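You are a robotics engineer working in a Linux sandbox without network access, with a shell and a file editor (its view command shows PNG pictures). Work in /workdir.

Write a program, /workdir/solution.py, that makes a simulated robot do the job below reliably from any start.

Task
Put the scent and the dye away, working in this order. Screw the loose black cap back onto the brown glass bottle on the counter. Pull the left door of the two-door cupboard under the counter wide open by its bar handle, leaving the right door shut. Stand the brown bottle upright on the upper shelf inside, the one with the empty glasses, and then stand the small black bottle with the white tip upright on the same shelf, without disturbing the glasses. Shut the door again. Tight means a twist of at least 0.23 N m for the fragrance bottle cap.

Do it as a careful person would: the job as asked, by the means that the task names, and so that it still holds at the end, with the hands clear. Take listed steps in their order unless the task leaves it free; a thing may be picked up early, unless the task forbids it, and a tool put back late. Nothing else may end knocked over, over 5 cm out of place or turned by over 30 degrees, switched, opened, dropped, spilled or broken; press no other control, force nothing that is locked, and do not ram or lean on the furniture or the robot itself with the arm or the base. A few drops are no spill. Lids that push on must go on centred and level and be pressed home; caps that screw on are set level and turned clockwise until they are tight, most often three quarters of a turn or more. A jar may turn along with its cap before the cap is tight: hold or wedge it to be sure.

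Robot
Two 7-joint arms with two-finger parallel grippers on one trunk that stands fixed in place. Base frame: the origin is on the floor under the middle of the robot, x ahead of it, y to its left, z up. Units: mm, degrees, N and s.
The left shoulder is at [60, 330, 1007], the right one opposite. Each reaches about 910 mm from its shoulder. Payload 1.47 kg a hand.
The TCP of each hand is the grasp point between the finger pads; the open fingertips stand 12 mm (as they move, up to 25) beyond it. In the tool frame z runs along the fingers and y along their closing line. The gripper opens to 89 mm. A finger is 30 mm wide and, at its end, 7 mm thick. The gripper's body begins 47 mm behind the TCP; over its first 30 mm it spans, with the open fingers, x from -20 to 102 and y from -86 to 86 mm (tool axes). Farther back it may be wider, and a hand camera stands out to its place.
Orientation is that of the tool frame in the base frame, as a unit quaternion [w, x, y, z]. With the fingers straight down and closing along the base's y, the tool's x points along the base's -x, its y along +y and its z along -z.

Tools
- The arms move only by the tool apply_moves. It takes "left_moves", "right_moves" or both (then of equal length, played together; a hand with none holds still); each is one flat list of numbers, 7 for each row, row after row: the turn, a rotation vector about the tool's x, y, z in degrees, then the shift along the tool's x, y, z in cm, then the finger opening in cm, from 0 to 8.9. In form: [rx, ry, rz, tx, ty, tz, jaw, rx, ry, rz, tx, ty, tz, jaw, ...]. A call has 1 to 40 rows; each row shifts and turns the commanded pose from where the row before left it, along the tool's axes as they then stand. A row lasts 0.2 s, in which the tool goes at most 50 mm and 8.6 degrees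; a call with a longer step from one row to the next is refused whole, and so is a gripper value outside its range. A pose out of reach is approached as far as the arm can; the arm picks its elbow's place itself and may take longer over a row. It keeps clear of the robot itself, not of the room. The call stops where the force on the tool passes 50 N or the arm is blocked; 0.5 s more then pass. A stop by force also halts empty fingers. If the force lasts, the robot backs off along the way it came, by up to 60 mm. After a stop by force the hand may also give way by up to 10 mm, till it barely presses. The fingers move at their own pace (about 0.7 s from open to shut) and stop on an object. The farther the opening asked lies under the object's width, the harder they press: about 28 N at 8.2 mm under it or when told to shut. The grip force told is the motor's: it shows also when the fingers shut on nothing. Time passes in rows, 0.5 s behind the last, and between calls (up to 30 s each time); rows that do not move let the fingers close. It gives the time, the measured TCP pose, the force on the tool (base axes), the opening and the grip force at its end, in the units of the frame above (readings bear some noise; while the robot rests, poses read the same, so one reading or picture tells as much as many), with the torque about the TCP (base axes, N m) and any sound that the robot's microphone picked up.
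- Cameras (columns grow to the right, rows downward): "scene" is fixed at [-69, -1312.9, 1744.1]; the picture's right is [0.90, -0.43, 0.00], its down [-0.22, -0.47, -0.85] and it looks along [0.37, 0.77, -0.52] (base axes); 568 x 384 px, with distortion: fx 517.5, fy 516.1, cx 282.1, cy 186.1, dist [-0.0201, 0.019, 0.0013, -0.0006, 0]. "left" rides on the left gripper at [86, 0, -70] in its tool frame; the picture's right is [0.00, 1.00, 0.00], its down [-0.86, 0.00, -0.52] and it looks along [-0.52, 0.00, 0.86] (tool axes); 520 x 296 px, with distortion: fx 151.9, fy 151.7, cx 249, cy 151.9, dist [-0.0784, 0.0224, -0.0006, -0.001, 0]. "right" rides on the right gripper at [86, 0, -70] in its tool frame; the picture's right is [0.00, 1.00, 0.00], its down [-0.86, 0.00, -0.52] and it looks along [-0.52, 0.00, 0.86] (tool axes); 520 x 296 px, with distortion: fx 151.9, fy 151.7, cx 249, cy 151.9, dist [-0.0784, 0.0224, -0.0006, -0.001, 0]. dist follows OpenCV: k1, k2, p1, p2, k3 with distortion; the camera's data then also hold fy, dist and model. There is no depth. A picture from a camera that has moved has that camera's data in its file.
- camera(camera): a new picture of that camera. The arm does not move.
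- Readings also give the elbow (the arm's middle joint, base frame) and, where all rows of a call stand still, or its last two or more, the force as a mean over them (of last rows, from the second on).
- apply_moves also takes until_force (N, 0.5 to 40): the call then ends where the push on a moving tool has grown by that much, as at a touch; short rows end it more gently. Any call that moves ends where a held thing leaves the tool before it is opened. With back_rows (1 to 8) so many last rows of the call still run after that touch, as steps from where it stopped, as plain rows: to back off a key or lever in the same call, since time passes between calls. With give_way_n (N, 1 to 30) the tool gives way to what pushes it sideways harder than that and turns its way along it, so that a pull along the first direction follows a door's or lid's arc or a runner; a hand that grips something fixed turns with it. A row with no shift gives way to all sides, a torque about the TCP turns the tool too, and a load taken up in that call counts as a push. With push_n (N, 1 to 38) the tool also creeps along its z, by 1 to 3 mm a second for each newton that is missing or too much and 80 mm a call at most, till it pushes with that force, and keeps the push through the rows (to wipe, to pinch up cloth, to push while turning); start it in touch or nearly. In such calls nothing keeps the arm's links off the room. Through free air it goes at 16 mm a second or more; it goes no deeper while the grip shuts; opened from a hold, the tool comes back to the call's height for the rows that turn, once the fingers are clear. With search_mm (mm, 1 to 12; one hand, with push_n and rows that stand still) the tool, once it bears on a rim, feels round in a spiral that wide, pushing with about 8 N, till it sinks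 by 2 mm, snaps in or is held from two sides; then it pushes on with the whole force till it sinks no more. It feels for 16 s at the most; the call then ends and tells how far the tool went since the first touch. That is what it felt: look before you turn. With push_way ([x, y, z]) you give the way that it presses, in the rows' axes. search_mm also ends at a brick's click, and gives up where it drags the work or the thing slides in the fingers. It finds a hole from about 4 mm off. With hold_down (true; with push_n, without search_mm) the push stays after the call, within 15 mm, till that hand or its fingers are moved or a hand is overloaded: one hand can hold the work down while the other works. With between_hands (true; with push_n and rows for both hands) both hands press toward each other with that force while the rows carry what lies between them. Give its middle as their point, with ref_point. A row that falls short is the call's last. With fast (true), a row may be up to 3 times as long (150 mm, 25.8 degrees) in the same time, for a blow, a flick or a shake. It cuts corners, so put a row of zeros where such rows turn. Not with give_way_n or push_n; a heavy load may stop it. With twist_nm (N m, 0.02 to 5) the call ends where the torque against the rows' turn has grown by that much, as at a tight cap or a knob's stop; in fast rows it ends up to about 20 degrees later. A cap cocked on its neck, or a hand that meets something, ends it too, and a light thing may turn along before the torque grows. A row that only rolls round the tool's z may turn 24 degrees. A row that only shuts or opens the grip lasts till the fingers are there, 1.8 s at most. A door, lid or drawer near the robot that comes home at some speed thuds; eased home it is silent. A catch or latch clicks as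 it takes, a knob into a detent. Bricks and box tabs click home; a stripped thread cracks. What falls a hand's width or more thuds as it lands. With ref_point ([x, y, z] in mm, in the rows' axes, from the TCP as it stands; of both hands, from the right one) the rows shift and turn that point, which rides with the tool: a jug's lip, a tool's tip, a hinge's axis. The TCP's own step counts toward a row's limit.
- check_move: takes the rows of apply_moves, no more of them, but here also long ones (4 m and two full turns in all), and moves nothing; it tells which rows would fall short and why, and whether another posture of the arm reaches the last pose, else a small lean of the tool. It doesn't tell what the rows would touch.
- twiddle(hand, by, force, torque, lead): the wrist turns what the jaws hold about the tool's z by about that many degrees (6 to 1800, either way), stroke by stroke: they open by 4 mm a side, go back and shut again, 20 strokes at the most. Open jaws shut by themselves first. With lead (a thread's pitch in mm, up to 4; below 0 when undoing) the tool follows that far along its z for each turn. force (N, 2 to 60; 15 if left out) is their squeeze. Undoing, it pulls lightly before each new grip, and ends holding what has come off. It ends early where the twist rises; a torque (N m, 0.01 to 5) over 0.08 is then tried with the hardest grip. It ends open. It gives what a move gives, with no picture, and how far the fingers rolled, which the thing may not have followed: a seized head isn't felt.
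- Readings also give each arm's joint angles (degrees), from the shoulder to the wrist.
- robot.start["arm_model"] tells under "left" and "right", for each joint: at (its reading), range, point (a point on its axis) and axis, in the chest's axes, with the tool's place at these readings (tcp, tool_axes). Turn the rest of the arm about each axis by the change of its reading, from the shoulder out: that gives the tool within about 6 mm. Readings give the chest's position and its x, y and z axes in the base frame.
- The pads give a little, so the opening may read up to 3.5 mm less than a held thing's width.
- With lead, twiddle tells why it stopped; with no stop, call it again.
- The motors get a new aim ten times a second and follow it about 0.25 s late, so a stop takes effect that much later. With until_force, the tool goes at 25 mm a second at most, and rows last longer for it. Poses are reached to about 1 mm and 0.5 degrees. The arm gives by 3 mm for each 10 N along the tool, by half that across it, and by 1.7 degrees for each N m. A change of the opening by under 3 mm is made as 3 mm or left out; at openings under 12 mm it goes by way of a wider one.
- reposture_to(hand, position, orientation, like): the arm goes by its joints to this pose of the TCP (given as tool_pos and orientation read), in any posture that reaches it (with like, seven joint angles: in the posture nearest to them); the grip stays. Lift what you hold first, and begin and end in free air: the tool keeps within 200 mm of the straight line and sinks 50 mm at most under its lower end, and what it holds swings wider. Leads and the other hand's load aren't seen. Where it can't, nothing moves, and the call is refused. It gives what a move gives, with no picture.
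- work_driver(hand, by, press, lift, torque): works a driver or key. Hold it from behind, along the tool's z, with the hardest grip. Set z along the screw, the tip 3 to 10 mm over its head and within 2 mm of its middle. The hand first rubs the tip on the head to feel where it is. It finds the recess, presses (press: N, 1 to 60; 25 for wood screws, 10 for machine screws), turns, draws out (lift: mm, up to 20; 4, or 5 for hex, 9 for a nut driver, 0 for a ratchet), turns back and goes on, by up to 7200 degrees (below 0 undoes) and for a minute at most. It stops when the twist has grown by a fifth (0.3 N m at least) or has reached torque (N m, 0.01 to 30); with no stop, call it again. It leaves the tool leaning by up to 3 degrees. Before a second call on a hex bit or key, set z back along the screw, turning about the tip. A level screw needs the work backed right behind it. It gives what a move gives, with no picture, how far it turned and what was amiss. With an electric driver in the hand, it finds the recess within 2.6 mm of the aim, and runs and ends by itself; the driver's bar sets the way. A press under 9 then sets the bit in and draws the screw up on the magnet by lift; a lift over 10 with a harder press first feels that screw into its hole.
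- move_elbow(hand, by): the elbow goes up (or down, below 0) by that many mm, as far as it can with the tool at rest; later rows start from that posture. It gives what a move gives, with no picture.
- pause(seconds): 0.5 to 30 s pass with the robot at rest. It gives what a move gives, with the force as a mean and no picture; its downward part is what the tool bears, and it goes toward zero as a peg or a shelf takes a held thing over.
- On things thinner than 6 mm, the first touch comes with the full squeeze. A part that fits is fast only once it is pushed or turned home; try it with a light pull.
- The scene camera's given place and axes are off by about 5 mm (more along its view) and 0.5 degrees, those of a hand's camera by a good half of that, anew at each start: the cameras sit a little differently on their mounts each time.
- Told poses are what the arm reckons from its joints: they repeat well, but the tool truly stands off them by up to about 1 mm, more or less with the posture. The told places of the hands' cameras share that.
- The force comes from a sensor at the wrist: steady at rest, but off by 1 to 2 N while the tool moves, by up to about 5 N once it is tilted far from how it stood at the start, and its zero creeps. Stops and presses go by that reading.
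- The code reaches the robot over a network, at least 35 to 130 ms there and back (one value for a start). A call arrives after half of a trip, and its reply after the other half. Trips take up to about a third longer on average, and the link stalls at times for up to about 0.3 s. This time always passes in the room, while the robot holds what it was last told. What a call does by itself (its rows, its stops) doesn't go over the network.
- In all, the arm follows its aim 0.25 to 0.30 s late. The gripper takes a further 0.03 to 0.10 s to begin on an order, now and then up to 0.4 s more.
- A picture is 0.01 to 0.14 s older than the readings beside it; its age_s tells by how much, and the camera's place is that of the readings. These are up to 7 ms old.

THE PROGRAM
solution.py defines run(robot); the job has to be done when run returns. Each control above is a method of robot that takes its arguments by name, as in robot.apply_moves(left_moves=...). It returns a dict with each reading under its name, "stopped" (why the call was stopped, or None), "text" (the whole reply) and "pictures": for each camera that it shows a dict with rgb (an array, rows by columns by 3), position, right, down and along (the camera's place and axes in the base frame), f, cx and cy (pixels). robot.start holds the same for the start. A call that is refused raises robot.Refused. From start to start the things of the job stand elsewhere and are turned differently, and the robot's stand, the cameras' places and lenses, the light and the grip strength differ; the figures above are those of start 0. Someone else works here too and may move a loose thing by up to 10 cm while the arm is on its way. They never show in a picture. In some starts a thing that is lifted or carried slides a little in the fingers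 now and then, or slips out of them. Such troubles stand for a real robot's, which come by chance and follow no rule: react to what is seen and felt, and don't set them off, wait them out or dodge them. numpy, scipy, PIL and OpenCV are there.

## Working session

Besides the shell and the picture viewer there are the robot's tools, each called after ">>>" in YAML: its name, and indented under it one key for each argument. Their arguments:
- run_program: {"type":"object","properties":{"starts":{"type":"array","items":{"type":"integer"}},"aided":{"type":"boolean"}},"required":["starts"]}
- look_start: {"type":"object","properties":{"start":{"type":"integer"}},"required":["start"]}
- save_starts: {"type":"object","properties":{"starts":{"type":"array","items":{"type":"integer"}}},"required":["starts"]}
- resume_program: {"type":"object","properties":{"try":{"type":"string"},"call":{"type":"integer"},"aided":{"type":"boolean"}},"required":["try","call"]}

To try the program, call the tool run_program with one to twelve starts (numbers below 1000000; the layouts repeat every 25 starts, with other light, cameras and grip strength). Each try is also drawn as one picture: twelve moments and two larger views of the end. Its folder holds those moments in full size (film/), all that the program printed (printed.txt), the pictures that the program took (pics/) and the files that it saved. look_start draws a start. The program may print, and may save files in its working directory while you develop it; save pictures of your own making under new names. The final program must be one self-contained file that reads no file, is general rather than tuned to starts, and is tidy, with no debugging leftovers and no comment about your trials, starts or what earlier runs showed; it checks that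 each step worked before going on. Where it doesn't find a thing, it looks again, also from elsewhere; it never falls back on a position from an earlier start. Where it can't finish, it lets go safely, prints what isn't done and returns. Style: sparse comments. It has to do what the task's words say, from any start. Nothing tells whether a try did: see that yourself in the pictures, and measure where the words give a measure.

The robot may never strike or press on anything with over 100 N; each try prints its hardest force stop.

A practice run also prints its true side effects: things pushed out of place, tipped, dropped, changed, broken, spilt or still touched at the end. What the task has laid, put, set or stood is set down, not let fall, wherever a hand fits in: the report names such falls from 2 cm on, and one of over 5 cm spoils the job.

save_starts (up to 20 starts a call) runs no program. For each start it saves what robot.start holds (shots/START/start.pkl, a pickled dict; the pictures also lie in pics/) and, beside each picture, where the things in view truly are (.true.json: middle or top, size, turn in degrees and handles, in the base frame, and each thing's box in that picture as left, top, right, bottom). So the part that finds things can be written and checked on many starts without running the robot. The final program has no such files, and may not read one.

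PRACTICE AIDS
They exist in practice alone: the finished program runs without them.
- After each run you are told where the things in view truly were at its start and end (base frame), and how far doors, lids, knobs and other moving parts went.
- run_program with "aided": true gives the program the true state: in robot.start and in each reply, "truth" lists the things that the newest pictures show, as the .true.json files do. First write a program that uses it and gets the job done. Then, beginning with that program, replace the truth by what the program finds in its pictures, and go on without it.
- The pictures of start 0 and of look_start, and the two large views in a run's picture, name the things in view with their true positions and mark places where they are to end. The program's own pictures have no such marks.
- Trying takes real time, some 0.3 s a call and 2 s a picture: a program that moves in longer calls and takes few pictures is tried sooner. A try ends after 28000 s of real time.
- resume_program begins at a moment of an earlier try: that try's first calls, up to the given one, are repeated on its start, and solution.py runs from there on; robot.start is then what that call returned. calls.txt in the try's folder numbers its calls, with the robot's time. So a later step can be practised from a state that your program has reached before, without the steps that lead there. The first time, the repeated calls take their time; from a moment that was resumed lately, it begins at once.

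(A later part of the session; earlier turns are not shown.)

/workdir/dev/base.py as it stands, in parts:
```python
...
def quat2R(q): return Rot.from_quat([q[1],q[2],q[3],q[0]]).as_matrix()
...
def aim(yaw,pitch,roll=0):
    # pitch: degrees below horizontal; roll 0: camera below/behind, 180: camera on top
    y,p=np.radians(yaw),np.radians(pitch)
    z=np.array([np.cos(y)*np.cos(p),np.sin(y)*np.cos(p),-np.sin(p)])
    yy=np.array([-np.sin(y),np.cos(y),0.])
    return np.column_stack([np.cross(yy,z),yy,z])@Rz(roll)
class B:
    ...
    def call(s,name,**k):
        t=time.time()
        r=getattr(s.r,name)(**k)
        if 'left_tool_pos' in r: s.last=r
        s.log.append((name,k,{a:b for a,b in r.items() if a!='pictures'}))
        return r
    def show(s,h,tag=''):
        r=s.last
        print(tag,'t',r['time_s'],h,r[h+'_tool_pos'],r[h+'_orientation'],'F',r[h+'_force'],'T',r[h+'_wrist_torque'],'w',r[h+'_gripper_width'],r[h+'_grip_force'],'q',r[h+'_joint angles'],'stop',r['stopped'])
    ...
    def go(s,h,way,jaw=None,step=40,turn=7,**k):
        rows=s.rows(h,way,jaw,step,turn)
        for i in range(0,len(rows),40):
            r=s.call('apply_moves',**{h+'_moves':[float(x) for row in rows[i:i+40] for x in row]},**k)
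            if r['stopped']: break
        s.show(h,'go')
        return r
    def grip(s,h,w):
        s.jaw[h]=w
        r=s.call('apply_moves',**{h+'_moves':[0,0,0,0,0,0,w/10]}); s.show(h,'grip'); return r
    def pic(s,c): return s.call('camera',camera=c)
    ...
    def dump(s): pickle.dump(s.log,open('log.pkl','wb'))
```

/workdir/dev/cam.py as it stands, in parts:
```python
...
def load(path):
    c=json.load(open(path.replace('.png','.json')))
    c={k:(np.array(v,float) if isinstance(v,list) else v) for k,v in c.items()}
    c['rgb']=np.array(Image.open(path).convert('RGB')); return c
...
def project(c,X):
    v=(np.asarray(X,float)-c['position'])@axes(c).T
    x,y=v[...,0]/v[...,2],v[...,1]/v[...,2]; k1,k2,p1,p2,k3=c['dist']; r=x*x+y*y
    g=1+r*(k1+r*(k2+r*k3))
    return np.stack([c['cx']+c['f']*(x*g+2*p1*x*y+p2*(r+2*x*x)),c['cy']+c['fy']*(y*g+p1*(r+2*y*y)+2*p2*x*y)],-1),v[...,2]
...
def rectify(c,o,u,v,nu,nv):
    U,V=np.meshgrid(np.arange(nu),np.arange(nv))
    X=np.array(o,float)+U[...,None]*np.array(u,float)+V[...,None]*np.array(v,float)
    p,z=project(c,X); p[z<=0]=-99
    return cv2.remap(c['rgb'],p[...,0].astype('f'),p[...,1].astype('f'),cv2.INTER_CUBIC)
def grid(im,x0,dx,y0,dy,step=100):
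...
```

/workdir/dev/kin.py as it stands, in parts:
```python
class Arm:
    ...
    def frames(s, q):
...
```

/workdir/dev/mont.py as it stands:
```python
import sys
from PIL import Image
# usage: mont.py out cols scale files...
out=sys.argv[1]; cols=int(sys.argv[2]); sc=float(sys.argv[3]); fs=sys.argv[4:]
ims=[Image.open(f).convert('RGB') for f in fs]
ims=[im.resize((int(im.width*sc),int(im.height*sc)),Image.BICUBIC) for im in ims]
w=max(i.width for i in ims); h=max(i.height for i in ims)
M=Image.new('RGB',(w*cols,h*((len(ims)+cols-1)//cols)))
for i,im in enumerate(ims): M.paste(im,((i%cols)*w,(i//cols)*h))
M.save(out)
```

View /workdir/dev/a.png

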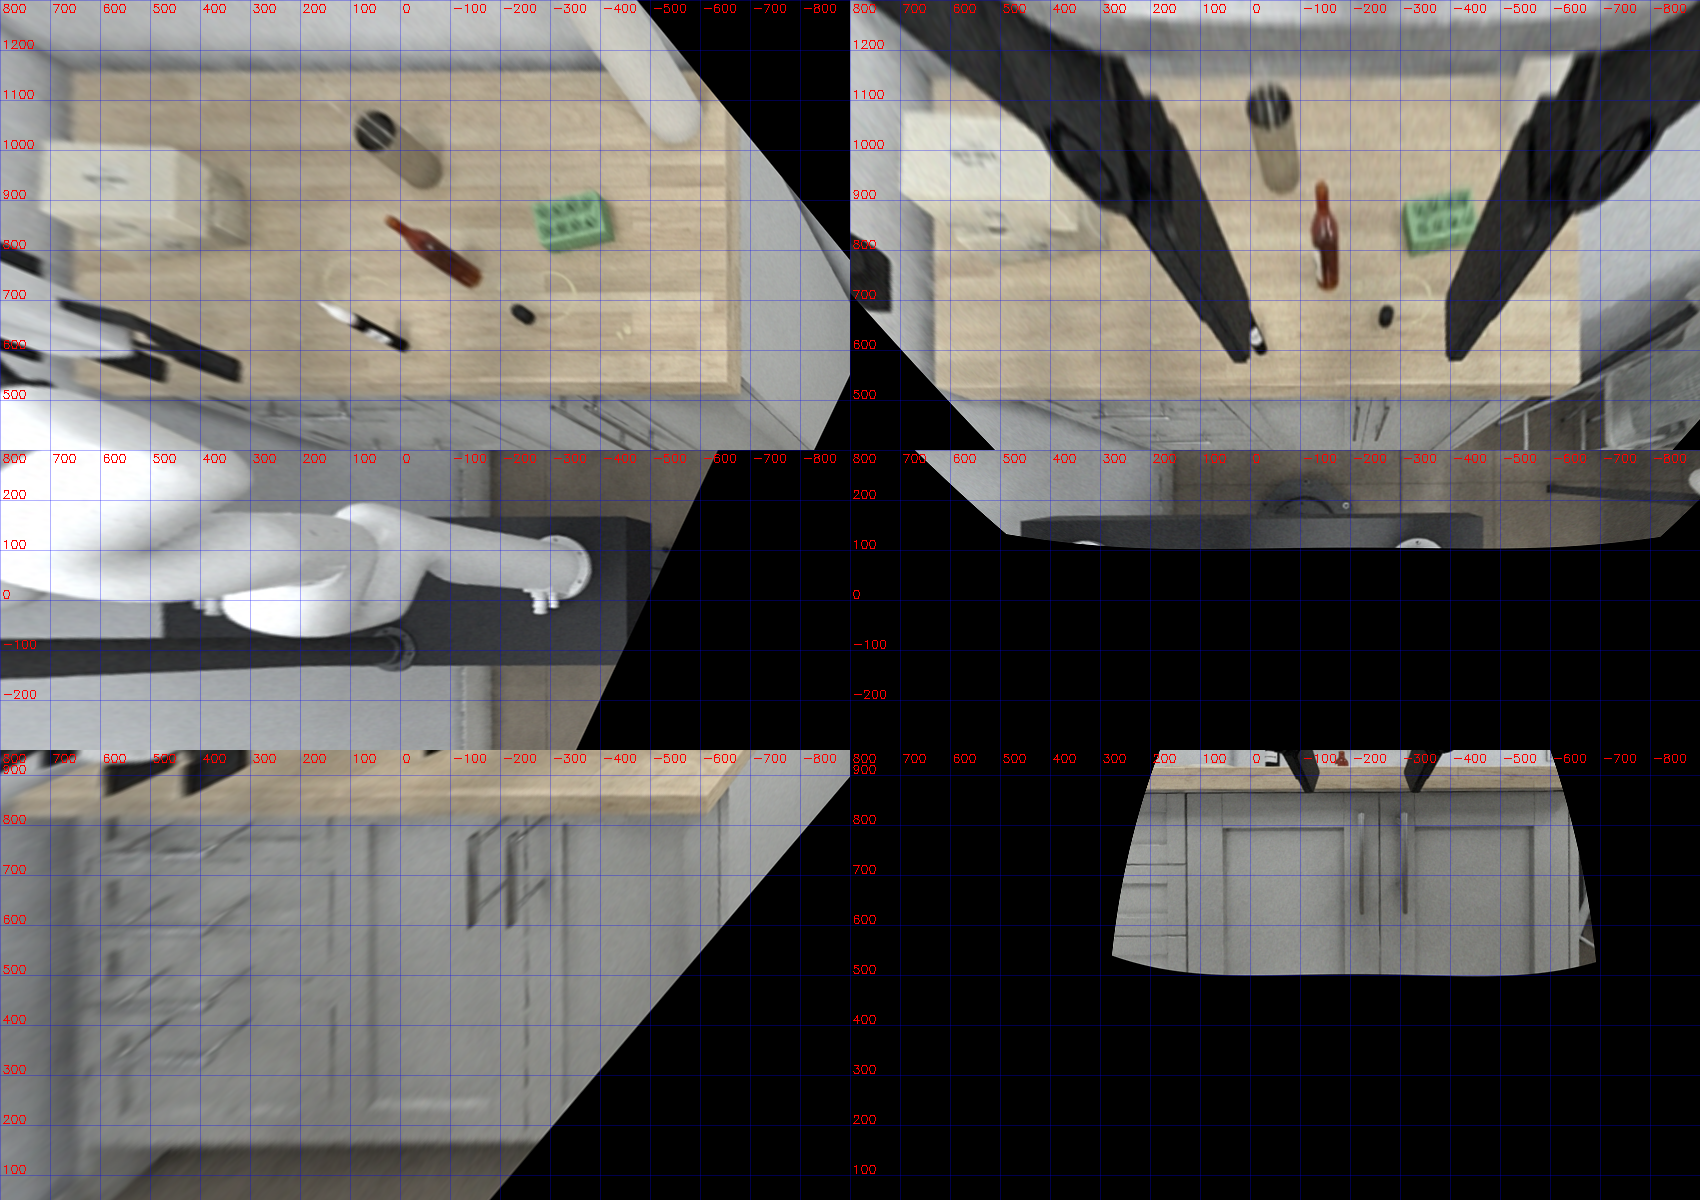

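```bash
cd /workdir; cat > dev/spheres.py <<'E'
# link, from, to (zero pose, relative to shoulder), radius
LINKS=[(-1,(0,0,-260),(0,0,-110),50),
 (0,(0,0,-90),(0,0,0),52),(0,(0,0,0),(0,50,0),52),
 (1,(0,85,0),(0,85,110),52),(1,(0,70,120),(0,0,150),50),(1,(0,0,150),(0,0,200),50),
 (2,(0,0,200),(52,0,293),50),(2,(52,0,293),(52,-40,293),48),
 (3,(52,-85,293),(-25,-85,390),46),(3,(-25,-70,400),(-25,0,440),46),
 (4,(-25,0,460),(-25,0,500),44),(4,(-25,0,500),(-25,65,590),40),(4,(-25,65,590),(-25,65,635),40),
 (5,(-25,10,635),(-101,0,635),44),(5,(-101,0,635),(-101,0,700),46),
 (6,(-101,0,700),(-101,0,740),42)]
E
cat > dev/ov.py <<'E'
exec(open('dev/base.py').read()); exec(open('dev/kin.py').read()); exec(open('dev/cam.py').read()); exec(open('dev/spheres.py').read())
import glob,sys
def states(run):
    log=pickle.load(open(f'runs/{run}/log.pkl','rb')); last=None; out=[]
    for n,k,r in log:
        if 'left_tool_pos' in r: last=r
        if n=='camera' and k['camera']=='scene': out.append(last)
    return out
d=pickle.load(open('shots/20/start.pkl','rb'))
arms={h:Arm(d['arm_model'][h],np.array(d['chest position'])) for h in('left','right')}
def draw(c,st,S=1.6,hands=('left','right')):
    im=cv2.resize(c['rgb'],None,fx=S,fy=S,interpolation=cv2.INTER_CUBIC); im=(im*.85).astype('uint8')
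    for h in hands:
        a=arms[h]; o,R=a.frames(np.radians(st[h+'_joint angles']))
        for l,p0,p1,r in LINKS:
            m=np.zeros(im.shape[:2],'uint8')
            for f in np.linspace(0,1,12):
                x=a.P[0]+np.array(p0)+(np.array(p1)-p0)*f
                if l>=0: x=o[0,l]+R[0,l]@(x-a.P[l])
                uv,z=project(c,x); cv2.circle(m,tuple(np.round((uv+.5)*S).astype(int)),int(c['f']*r/z*S),1,-1)
            cv2.drawContours(im,cv2.findContours(m,0,1)[0],-1,[(255,0,0),(0,160,0),(0,0,255)][l%3],1)
    return im
if __name__=='__main__':
    st=states('005_start20'); fs=sorted(glob.glob('runs/005_start20/pics/*_scene.png'))[1:]
    ims=[draw(load(f),s)[:,:620] for f,s in zip(fs,st)]
    Image.fromarray(np.vstack([np.hstack([ims[0],ims[1],ims[3]]),np.hstack([ims[4],ims[5],ims[6]])])).save('dev/a.png')
E
python3 dev/ov.py
```

```text
(no output)
```

View /workdir/dev/a.png

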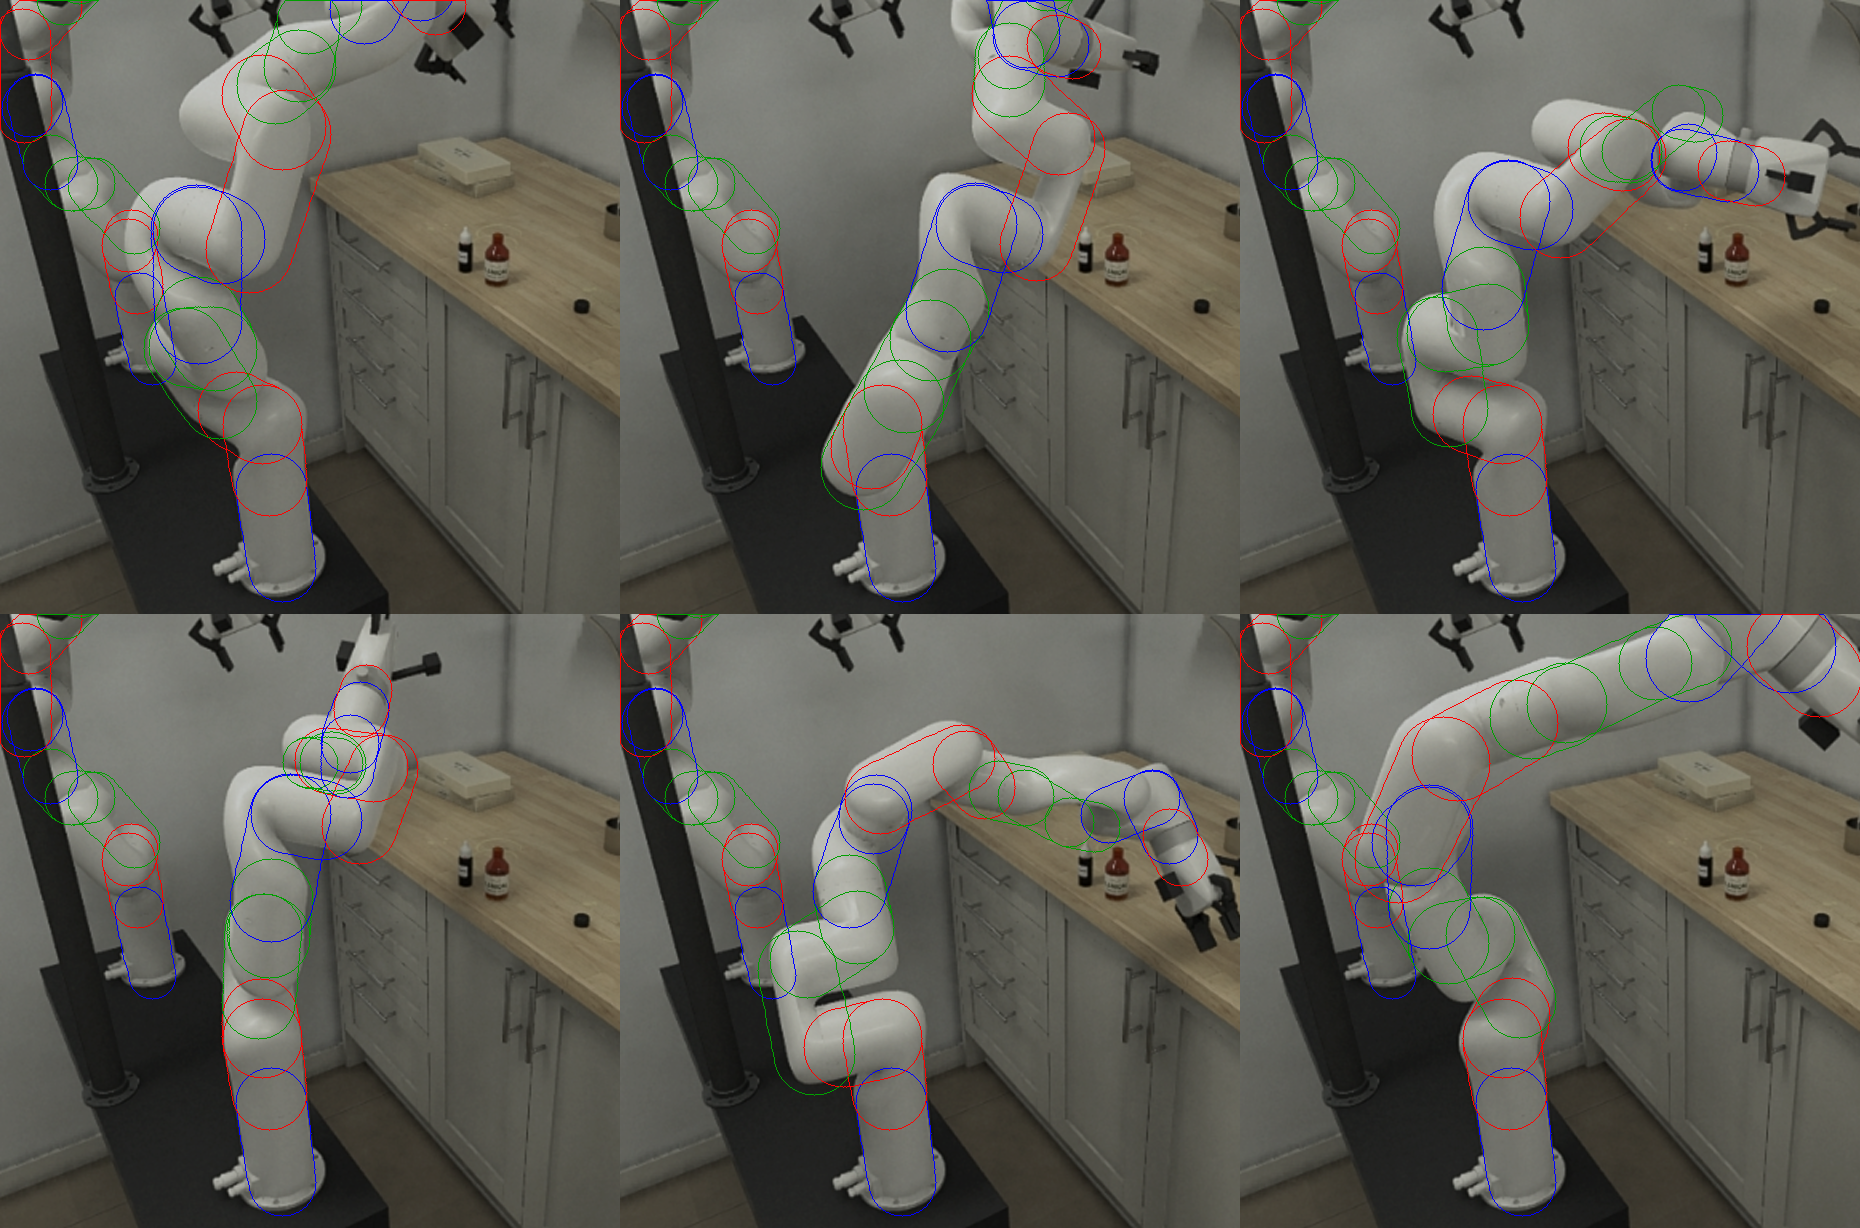

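```bash
cd /workdir; cat > dev/spheres.py <<'E'
LINKS=[(-1,(0,0,-260),(0,0,-110),50),
 (0,(0,0,-90),(0,0,0),52),(0,(0,0,0),(0,50,0),52),
 (1,(0,80,0),(0,80,125),50),(1,(0,80,125),(0,0,125),52),(1,(0,0,125),(0,0,200),50),
 (2,(0,0,200),(52,28,293),50),(2,(52,28,293),(52,-40,293),48),
 (3,(52,-65,293),(-25,-65,415),46),(3,(-25,-65,415),(-25,45,415),47),(3,(-25,0,415),(-25,0,480),46),
 (4,(-25,0,480),(-25,0,520),44),(4,(-25,0,520),(-25,-55,600),40),(4,(-25,-55,600),(-25,-55,635),40),
 (5,(-25,-10,635),(-25,50,635),42),(5,(-25,45,635),(-101,20,640),44),(5,(-101,0,640),(-101,0,700),46),
 (6,(-101,0,700),(-101,0,740),42)]
E
python3 dev/ov.py
cat > dev/t.py <<'E'
exec(open('dev/base.py').read()); exec(open('dev/cam.py').read())
out=[]
for s,h in ((9,'right'),(12,'right'),(3,'right'),(24,'left'),(15,'left')):
    d=pickle.load(open(f'shots/{s}/start.pkl','rb')); c=d['pictures']['scene']
    p=np.array(d[h+'_tool_pos']); R=quat2R(d[h+'_orientation'])
    im=rectify(c,p+R@[-120,0,-300],R[:,0]*.7,R[:,2]*.7,370,500)
    out.append(grid(im,-120,.7,-300,.7,50))
Image.fromarray(np.hstack(out)).save('dev/b.png')
E
python3 dev/t.py
```

```text
(no output)
```

View /workdir/dev/a.png

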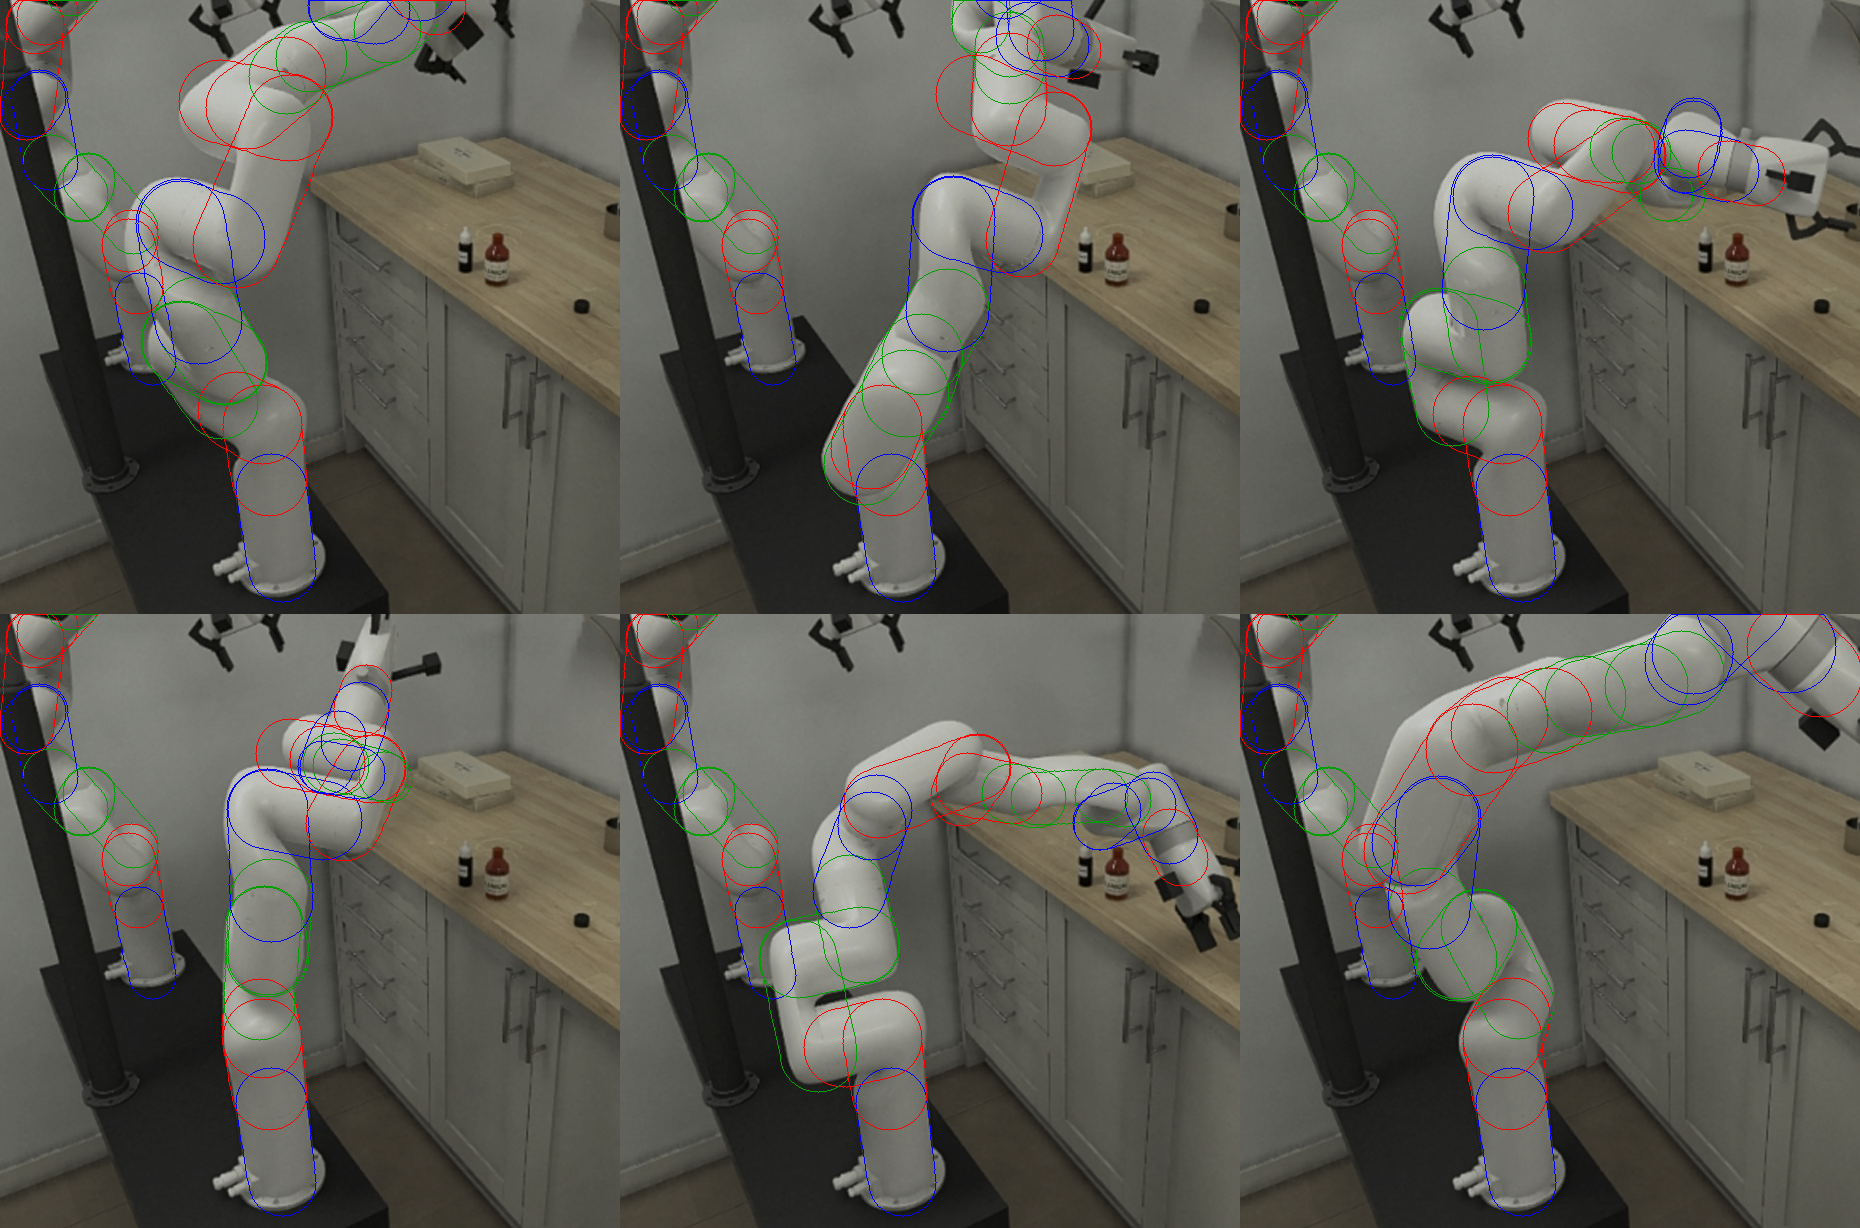

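View /workdir/dev/b.png

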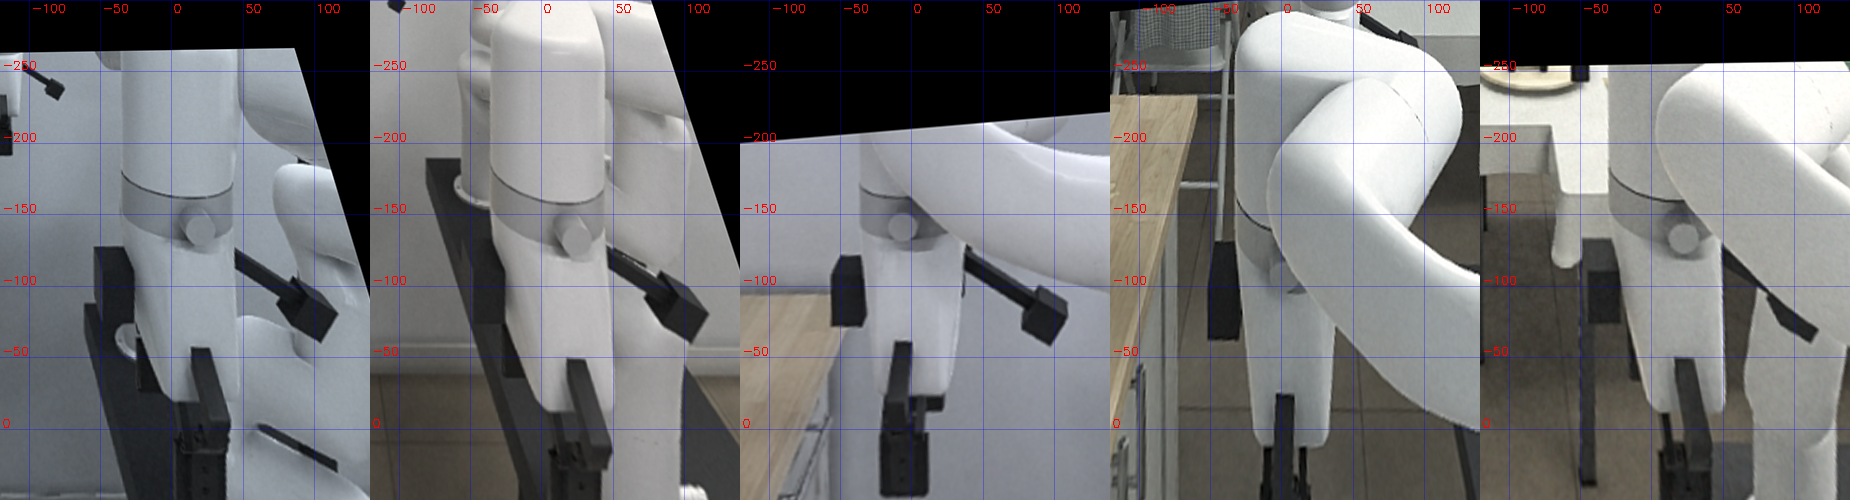

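```bash
cd /workdir; cat > dev/e6.py <<'E'
def extra(r): return [l for l in r['text'].split('\n') if not l.startswith(('left_','right_','chest','time_s'))]
def tr(r): return [(t['name'][:5]+t['name'][-3:],t['centre'],t['yaw'],t['tilt']) for t in r.get('truth',[]) if 'fragr' in t['name']]
def run(robot):
    b=B(robot); h='right'
    D=aim(0,90)
    b.go(h,[((660,-170,1060),D)],jaw=50)
    b.pic('right')
    b.go(h,[((660,-170,938),D)],step=20)
    b.pic('right')
    b.grip(h,0)
    b.go(h,[((660,-170,1060),D)],step=20)
    b.pic('right')
    b.go(h,[((621,-80,1060),D)],step=20)
    b.go(h,[((621,-80,1045),D)],step=20)
    r=b.pic('right'); print(tr(r))
    r=b.go(h,[((621,-80,1010),D)],step=2,until_force=4); print(extra(r))
    r=b.pic('right'); print(tr(r))
    for i in range(7):
        r=b.call('apply_moves',right_moves=[0,0,10,0,0,0,0]*4,push_n=8,twist_nm=0.3); b.show(h,'turn'); print(extra(r))
        r=b.pic('scene'); print(tr(r))
    b.dump()
E
cat dev/base.py dev/kin.py dev/e6.py > solution.py
```

```text
(no output)
```

>>> run_program:
  starts: [4]
  aided: true

```text
start 4: the program ran to its end; ended at 23 s after 26 calls; force stops 0; side effects: oil lemon/cap is still touched; picture: runs/008_start4/film.png
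truly, at the start (base frame, mm): lemon fragrance bottle middle [621.0, -80.0, 960.0], turned 100.0 degrees; left wax counter cupboard door middle [582.0, 36.0, 510.0], turned to 0.0 degrees (shut 0.0, open 94.0); dye bottle middle [716.0, 80.0, 954.0], turned -90.0 degrees; fragrance bottle cap middle [660.0, -170.0, 919.0], turned -90.0 degrees; dropper cap middle [716.0, 80.0, 989.0], turned -90.0 degrees
truly, at the end (base frame, mm): lemon fragrance bottle middle [625.0, -73.0, 960.0], turned 70.0 degrees; left wax counter cupboard door middle [582.0, 36.0, 510.0], turned to 0.0 degrees (shut 0.0, open 94.0); dye bottle middle [716.0, 80.0, 954.0], turned -90.0 degrees; fragrance bottle cap middle [621.0, -77.0, 1019.0], turned -10.0 degrees; dropper cap middle [716.0, 80.0, 989.0], turned -90.0 degrees; candle wick middle [937.0, 34.0, 973.0], turned 30.0 degrees; candle wick middle [953.0, 20.0, 973.0], turned -90.0 degrees; candle wick middle [952.0, 52.0, 973.0], turned -10.0 degrees; wick tin middle [953.0, 36.0, 940.0], turned -90.0 degrees; candle wick middle [969.0, 36.0, 973.0], turned -50.0 degrees; decoration mould middle [949.0, -274.0, 921.0], turned -78.0 degrees
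truly, parts that move: left wax counter cupboard door turns from 0 (shut) to 94 (open) degrees: 0 at the start, 0 to 0 on the way, 0 at the end
[('lemontle', [621.0, -80.0, 960.0], 100.0, 0), ('fragrcap', [622.0, -79.0, 1019.0], -90.0, 0)]
turn t 13.8 right [622.3, -80.4, 1037.8] [0.001, 0.343, 0.939, 0.004] F [-0.4, -1.8, 8.8] T [-0.07, 0.08, 0.02] w 28.3 23.3 q [45.3, 33.1, -34.3, 65.0, 18.3, 86.6, -125.4] stop None
["right joints allow a turn about the tool's z of: [320.0, -50.0]"]
[('lemontle', [621.0, -80.0, 960.0], 99.0, 0), ('fragrcap', [623.0, -81.0, 1019.0], -130.0, 0)]
turn t 15.3 right [621.2, -79.4, 1037.7] [-0.001, 0.643, 0.766, 0.003] F [-1.4, -0.8, 8.1] T [0.0, 0.06, 0.03] w 28.3 23.7 q [48.0, 34.1, -38.8, 64.8, 20.9, 87.3, -86.6] stop None
["right joints allow a turn about the tool's z of: [280.0, -90.0]"]
[('lemontle', [620.0, -77.0, 960.0], 90.0, 0), ('fragrcap', [621.0, -80.0, 1019.0], -170.0, 0)]
turn t 17.0 right [621.8, -80.0, 1037.8] [0.0, 0.866, 0.501, 0.002] F [-1.5, -1.3, 9.6] T [0.0, 0.07, 0.01] w 28.3 23.9 q [50.4, 35.5, -43.5, 64.4, 23.6, 88.1, -48.1] stop None
["right joints allow a turn about the tool's z of: [240.0, -130.0]"]
[('lemontle', [620.0, -76.0, 960.0], 88.0, 0), ('fragrcap', [621.0, -81.0, 1019.0], 150.0, 0)]
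turn t 18.5 right [621.5, -78.6, 1037.5] [-0.005, 0.985, 0.175, 0.003] F [-1.8, 0.4, 8.0] T [0.07, -0.01, 0.01] w 28.3 23.6 q [52.8, 36.7, -48.1, 64.8, 27.0, 88.5, -9.7] stop None
["right joints allow a turn about the tool's z of: [190.0, -170.0]"]
[('lemontle', [621.0, -74.0, 960.0], 80.0, 0), ('fragrcap', [620.0, -79.0, 1019.0], 110.0, 1)]
turn t 20.0 right [621.2, -78.0, 1037.8] [-0.004, 0.985, -0.172, 0.004] F [-2.2, 1.1, 9.2] T [0.03, -0.02, 0.02] w 28.3 23.9 q [55.4, 38.4, -53.1, 64.7, 30.0, 89.3, 28.9] stop None
["right joints allow a turn about the tool's z of: [150.0, -220.0]"]
[('lemontle', [623.0, -74.0, 960.0], 76.0, 0), ('fragrcap', [620.0, -78.0, 1019.0], 70.0, 1)]
turn t 21.5 right [621.1, -78.2, 1037.9] [-0.003, 0.866, -0.499, 0.0] F [-1.2, 1.2, 7.9] T [0.05, -0.01, 0.02] w 28.3 24.2 q [56.8, 40.6, -57.6, 63.6, 33.7, 91.2, 67.5] stop None
["right joints allow a turn about the tool's z of: [110.0, -260.0]"]
[('lemontle', [624.0, -74.0, 960.0], 74.0, 0), ('fragrcap', [621.0, -78.0, 1019.0], 30.0, 0)]
turn t 23.0 right [621.0, -77.8, 1037.9] [0.005, -0.643, 0.766, 0.001] F [-0.7, 2.0, 8.2] T [0.06, -0.1, 0.03] w 28.3 23.6 q [58.7, 42.5, -62.4, 63.7, 37.3, 92.3, 106.0] stop None
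["right joints allow a turn about the tool's z of: [70.0, -300.0]"]
[('lemontle', [625.0, -73.0, 960.0], 70.0, 0), ('fragrcap', [621.0, -77.0, 1019.0], -10.0, 1)]
```

```bash
cd /workdir; cat runs/008_start4/printed.txt | sed -E 's/ q \[.*\] stop/ stop/' | cut -c1-260 | head -24;  python3 dev/mont.py dev/a.png 3 1.2 $(ls runs/008_start4/pics/*_right.png)
```

```text
go t 2.5 right [660.4, -169.4, 1060.6] [0.001, -0.001, 1.0, -0.001] F [-0.2, 0.2, 0.5] T [-0.03, -0.02, -0.01] w 49.9 0.2 stop None
go t 4.5 right [659.8, -170.1, 938.3] [0.0, 0.0, 1.0, 0.0] F [0.2, 0.2, -0.1] T [-0.04, 0.04, 0.0] w 49.9 0.1 stop None
grip t 5.6 right [659.4, -169.9, 937.9] [0.0, 0.0, 1.0, 0.0] F [0.1, 0.2, -0.1] T [-0.03, 0.02, 0.0] w 28.3 24.0 stop None
go t 7.7 right [660.0, -171.2, 1058.9] [-0.001, 0.0, 1.0, 0.0] F [0.1, 0.1, 0.0] T [-0.02, 0.01, -0.01] w 28.3 24.1 stop None
go t 9.4 right [621.1, -80.2, 1060.6] [0.0, 0.0, 1.0, 0.0] F [0.0, 0.0, 0.1] T [0.0, -0.01, -0.01] w 28.3 24.0 stop None
go t 10.2 right [622.1, -79.6, 1045.1] [0.0, 0.0, 1.0, 0.0] F [0.1, 0.1, 0.2] T [-0.03, 0.02, 0.0] w 28.3 23.8 stop None
[('lemontle', [621.0, -80.0, 960.0], 100.0, 0), ('fragrcap', [623.0, -80.0, 1026.0], -90.0, 0)]
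go t 12.3 right [621.5, -78.9, 1037.8] [-0.001, 0.0, 1.0, 0.0] F [-0.2, 0.1, 0.6] T [-0.03, 0.02, -0.01] w 28.3 23.9 stop stopped in row 8 (right hand): the force on the tool changed by as much as was asked; the commanded pose now lies on the row's line, as fa
["right joints allow a turn about the tool's z of: [360.0, -10.0]", "stopped in row 8 (right hand): the force on the tool changed by as much as was asked; the commanded pose now lies on the row's line, as far along as the tool got"]
[('lemontle', [621.0, -80.0, 960.0], 100.0, 0), ('fragrcap', [622.0, -79.0, 1019.0], -90.0, 0)]
turn t 13.8 right [622.3, -80.4, 1037.8] [0.001, 0.343, 0.939, 0.004] F [-0.4, -1.8, 8.8] T [-0.07, 0.08, 0.02] w 28.3 23.3 stop None
["right joints allow a turn about the tool's z of: [320.0, -50.0]"]
[('lemontle', [621.0, -80.0, 960.0], 99.0, 0), ('fragrcap', [623.0, -81.0, 1019.0], -130.0, 0)]
turn t 15.3 right [621.2, -79.4, 1037.7] [-0.001, 0.643, 0.766, 0.003] F [-1.4, -0.8, 8.1] T [0.0, 0.06, 0.03] w 28.3 23.7 stop None
["right joints allow a turn about the tool's z of: [280.0, -90.0]"]
[('lemontle', [620.0, -77.0, 960.0], 90.0, 0), ('fragrcap', [621.0, -80.0, 1019.0], -170.0, 0)]
turn t 17.0 right [621.8, -80.0, 1037.8] [0.0, 0.866, 0.501, 0.002] F [-1.5, -1.3, 9.6] T [0.0, 0.07, 0.01] w 28.3 23.9 stop None
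["right joints allow a turn about the tool's z of: [240.0, -130.0]"]
[('lemontle', [620.0, -76.0, 960.0], 88.0, 0), ('fragrcap', [621.0, -81.0, 1019.0], 150.0, 0)]
turn t 18.5 right [621.5, -78.6, 1037.5] [-0.005, 0.985, 0.175, 0.003] F [-1.8, 0.4, 8.0] T [0.07, -0.01, 0.01] w 28.3 23.6 stop None
["right joints allow a turn about the tool's z of: [190.0, -170.0]"]
[('lemontle', [621.0, -74.0, 960.0], 80.0, 0), ('fragrcap', [620.0, -79.0, 1019.0], 110.0, 1)]
turn t 20.0 right [621.2, -78.0, 1037.8] [-0.004, 0.985, -0.172, 0.004] F [-2.2, 1.1, 9.2] T [0.03, -0.02, 0.02] w 28.3 23.9 stop None
["right joints allow a turn about the tool's z of: [150.0, -220.0]"]
```

View /workdir/dev/a.png

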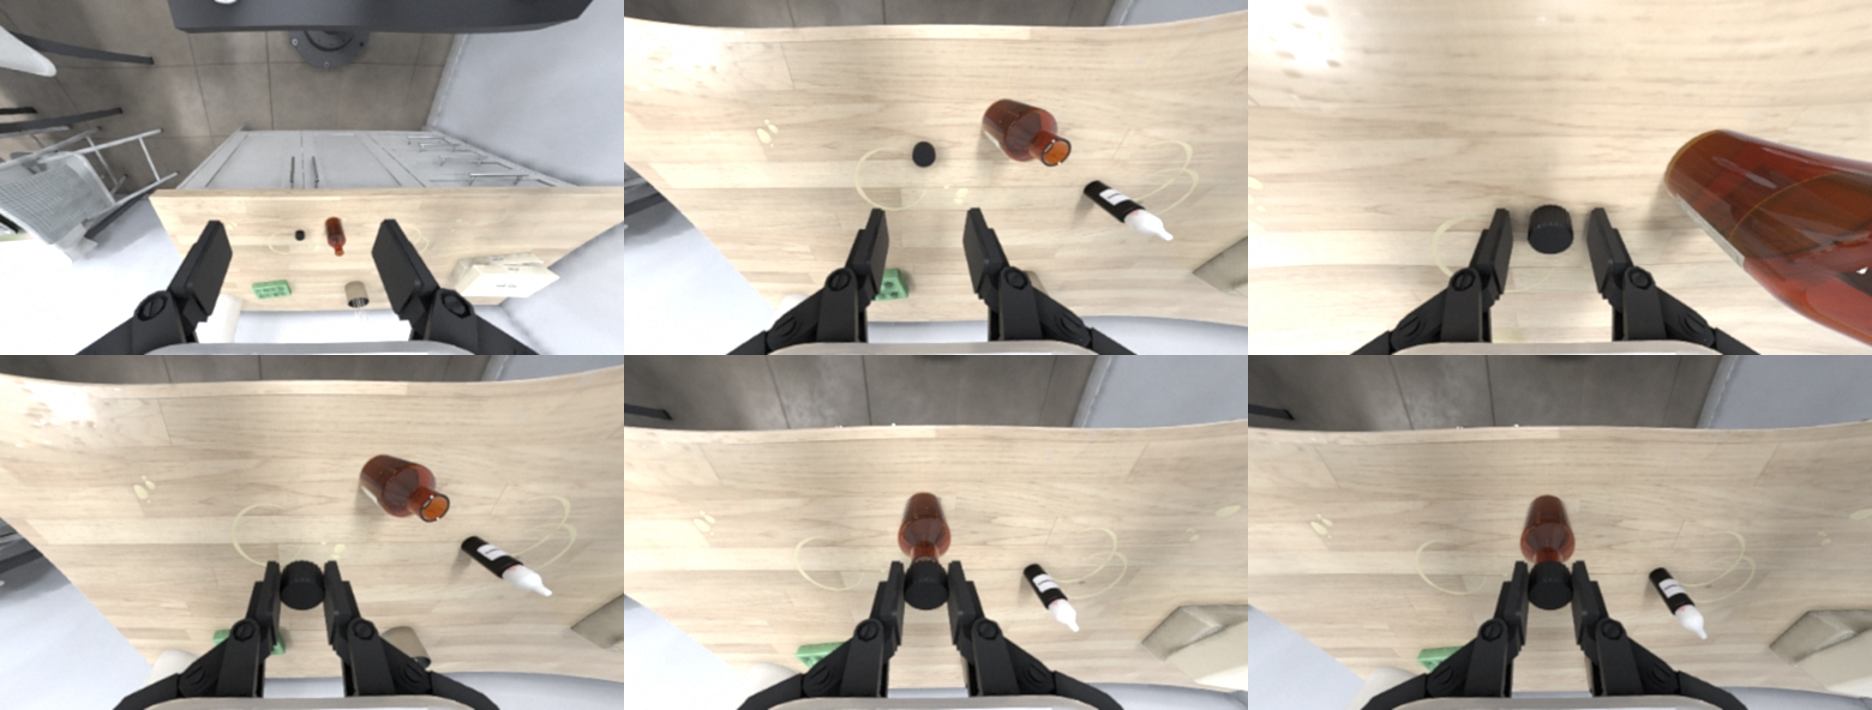

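```bash
cd /workdir; head -14 runs/008_start4/calls.txt; cat > dev/e7.py <<'E'
def extra(r): return [l for l in r['text'].split('\n') if not l.startswith(('left_','right_','chest','time_s','right joints'))]
def tr(r): return [(t['name'][:5]+t['name'][-3:],t['centre'],t['yaw'],t['tilt']) for t in r.get('truth',[]) if 'fragr' in t['name']]
def run(robot):
    b=B(robot); h='right'; b.jaw[h]=0
    r=b.call('apply_moves',right_moves=[0,0,0,0,0,0,0]*5,push_n=8,search_mm=4); b.show(h,'search'); print(extra(r))
    r=b.pic('right'); print(tr(r))
    for i in range(7):
        r=b.call('apply_moves',right_moves=[0,0,10,0,0,0,0]*4,push_n=8,twist_nm=0.3); b.show(h,'turn'); print(extra(r))
        r=b.pic('scene'); print(tr(r))
    b.dump()
E
cat dev/base.py dev/kin.py dev/e7.py > solution.py
```

```text
1 2.5 s apply_moves
2 2.5 s camera
3 4.5 s apply_moves
4 4.6 s camera
5 5.6 s apply_moves
6 7.7 s apply_moves
7 7.7 s camera
8 9.4 s apply_moves
9 10.2 s apply_moves
10 10.2 s camera
11 12.3 s apply_moves
12 12.4 s camera
13 13.8 s apply_moves
14 13.9 s camera
```

>>> resume_program:
  try: "008_start4"
  call: 11
  aided: true

```text
start 4: the program ran to its end; ended at 40 s after 16 calls; force stops 0; side effects: oil lemon/cap is still touched; picture: runs/009_start4/film.png
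truly, at the start (base frame, mm): lemon fragrance bottle middle [621.0, -80.0, 960.0], turned 100.0 degrees; left wax counter cupboard door middle [582.0, 36.0, 510.0], turned to 0.0 degrees (shut 0.0, open 94.0); dye bottle middle [716.0, 80.0, 954.0], turned -90.0 degrees; fragrance bottle cap middle [660.0, -170.0, 919.0], turned -90.0 degrees; dropper cap middle [716.0, 80.0, 989.0], turned -90.0 degrees
truly, at the end (base frame, mm): lemon fragrance bottle middle [627.0, -77.0, 960.0], turned 62.0 degrees; left wax counter cupboard door middle [582.0, 36.0, 510.0], turned to 0.0 degrees (shut 0.0, open 94.0); dye bottle middle [716.0, 80.0, 954.0], turned -90.0 degrees; fragrance bottle cap middle [621.0, -77.0, 1019.0], turned -10.0 degrees; dropper cap middle [716.0, 80.0, 989.0], turned -90.0 degrees; candle wick middle [937.0, 34.0, 973.0], turned 30.0 degrees; candle wick middle [953.0, 20.0, 973.0], turned -90.0 degrees; candle wick middle [952.0, 52.0, 973.0], turned -10.0 degrees; wick tin middle [953.0, 36.0, 940.0], turned -90.0 degrees; candle wick middle [969.0, 36.0, 973.0], turned -50.0 degrees; decoration mould middle [949.0, -274.0, 921.0], turned -78.0 degrees
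truly, parts that move: left wax counter cupboard door turns from 0 (shut) to 94 (open) degrees: 0 at the start, 0 to 0 on the way, 0 at the end
search t 29.6 right [621.4, -78.3, 1037.8] [0.004, -0.011, 1.0, 0.001] F [0.8, 0.7, 6.8] T [-0.06, 0.01, 0.0] w 28.3 24.1 q [41.4, 31.6, -27.0, 65.3, 13.8, 85.7, -164.2] stop None
['the right tool went since the first touch: [-0.4, 0.5, -0.1]']
[('lemontle', [621.0, -81.0, 960.0], 98.0, 0), ('fragrcap', [622.0, -78.0, 1019.0], -89.0, 0)]
turn t 31.1 right [621.5, -80.0, 1037.6] [0.002, 0.34, 0.94, 0.004] F [-1.4, -1.7, 9.0] T [-0.03, 0.08, 0.02] w 28.3 24.0 q [43.9, 32.3, -31.5, 65.3, 16.5, 86.1, -124.8] stop None
[]
[('lemontle', [621.0, -79.0, 960.0], 95.0, 0), ('fragrcap', [622.0, -80.0, 1019.0], -130.0, 1)]
turn t 32.6 right [620.6, -78.6, 1037.6] [-0.001, 0.641, 0.768, 0.004] F [-1.1, 0.0, 7.5] T [0.05, 0.01, 0.01] w 28.3 24.1 q [46.4, 33.4, -35.9, 65.0, 19.3, 86.9, -86.1] stop None
[]
[('lemontle', [620.0, -77.0, 960.0], 87.0, 0), ('fragrcap', [621.0, -80.0, 1018.0], -170.0, 1)]
turn t 34.1 right [620.7, -78.6, 1037.7] [0.0, 0.865, 0.502, 0.005] F [-2.5, -0.1, 9.9] T [0.03, 0.07, 0.02] w 28.3 23.9 q [49.4, 34.3, -40.8, 65.4, 21.8, 87.0, -47.3] stop None
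[]
[('lemontle', [621.0, -76.0, 960.0], 83.0, 0), ('fragrcap', [620.0, -80.0, 1018.0], 150.0, 1)]
turn t 35.6 right [620.4, -78.8, 1037.8] [-0.002, 0.984, 0.176, 0.002] F [-1.8, -1.0, 8.6] T [0.07, 0.03, 0.02] w 28.3 24.4 q [51.6, 35.9, -45.5, 64.8, 25.0, 88.2, -8.8] stop None
[]
[('lemontle', [622.0, -75.0, 960.0], 80.0, 0), ('fragrcap', [620.0, -79.0, 1019.0], 110.0, 1)]
turn t 37.1 right [620.5, -78.2, 1037.8] [-0.003, 0.985, -0.17, 0.001] F [-1.6, 1.0, 8.0] T [0.04, -0.04, 0.02] w 28.3 23.9 q [53.9, 37.6, -50.3, 64.5, 28.3, 89.2, 29.5] stop None
[]
[('lemontle', [624.0, -75.0, 960.0], 74.0, 0), ('fragrcap', [620.0, -78.0, 1019.0], 70.0, 1)]
turn t 38.6 right [621.2, -77.7, 1037.6] [-0.006, 0.867, -0.498, 0.002] F [-1.6, 1.1, 9.5] T [0.05, -0.05, 0.04] w 28.3 23.7 q [56.5, 39.2, -55.4, 64.8, 31.7, 89.7, 68.1] stop None
[]
[('lemontle', [626.0, -76.0, 960.0], 65.0, 0), ('fragrcap', [621.0, -77.0, 1018.0], 30.0, 1)]
turn t 40.0 right [621.0, -77.5, 1037.7] [0.006, -0.646, 0.764, 0.0] F [-0.7, 2.4, 9.5] T [0.08, -0.09, 0.04] w 28.3 23.7 q [58.4, 41.3, -60.3, 64.4, 35.4, 91.1, 106.3] stop None
[]
[('lemontle', [627.0, -77.0, 960.0], 62.0, 0), ('fragrcap', [621.0, -77.0, 1019.0], -10.0, 0)]
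```

```bash
cd /workdir; cat runs/009_start4/printed.txt | sed -E 's/ q \[.*\] stop/ stop/' | cut -c1-300 | head -6
```

```text
search t 29.6 right [621.4, -78.3, 1037.8] [0.004, -0.011, 1.0, 0.001] F [0.8, 0.7, 6.8] T [-0.06, 0.01, 0.0] w 28.3 24.1 stop None
['the right tool went since the first touch: [-0.4, 0.5, -0.1]']
[('lemontle', [621.0, -81.0, 960.0], 98.0, 0), ('fragrcap', [622.0, -78.0, 1019.0], -89.0, 0)]
turn t 31.1 right [621.5, -80.0, 1037.6] [0.002, 0.34, 0.94, 0.004] F [-1.4, -1.7, 9.0] T [-0.03, 0.08, 0.02] w 28.3 24.0 stop None
[]
[('lemontle', [621.0, -79.0, 960.0], 95.0, 0), ('fragrcap', [622.0, -80.0, 1019.0], -130.0, 1)]
```

```bash
cd /workdir; cat > dev/t.py <<'E'
exec(open('dev/cam.py').read())
import pickle
d=pickle.load(open('shots/0/start.pkl','rb')); d12=pickle.load(open('shots/12/start.pkl','rb'))
a=grid(rectify(load('runs/003_start0/pics/011_right.png'),(535,-100,900),(0,-.6,0),(0,0,-.6),500,500),-100,-.6,900,-.6,50)
b=grid(rectify(load('runs/004_start0/pics/044_right.png'),(535,-150,900),(0,-.6,0),(0,0,-.6),400,500),-150,-.6,900,-.6,50)
c=grid(rectify(load('runs/004_start0/pics/041_right.png'),(591,200,920),(0,-1,0),(0,0,-1),550,500),200,-1,920,-1,50)
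e=grid(rectify(d['pictures']['scene'],(1160,500,1600),(0,-2.5,0),(0,0,-2.5),500,400),500,-2.5,1600,-2.5)
f=grid(rectify(d12['pictures']['right'],(1200,-400,750),(0,-3,0),(-3,0,0),450,400),-400,-3,1200,-3,200)
g=grid(rectify(load('runs/004_start0/pics/036_right.png'),(300,300,740),(0,-1,0),(-1,0,0),500,400),300,-1,300,-1,50)
Image.fromarray(np.vstack([np.hstack([a,b,c]),np.hstack([e,f,g])])).save('dev/a.png')
E
python3 dev/t.py
```

```text
(no output)
```

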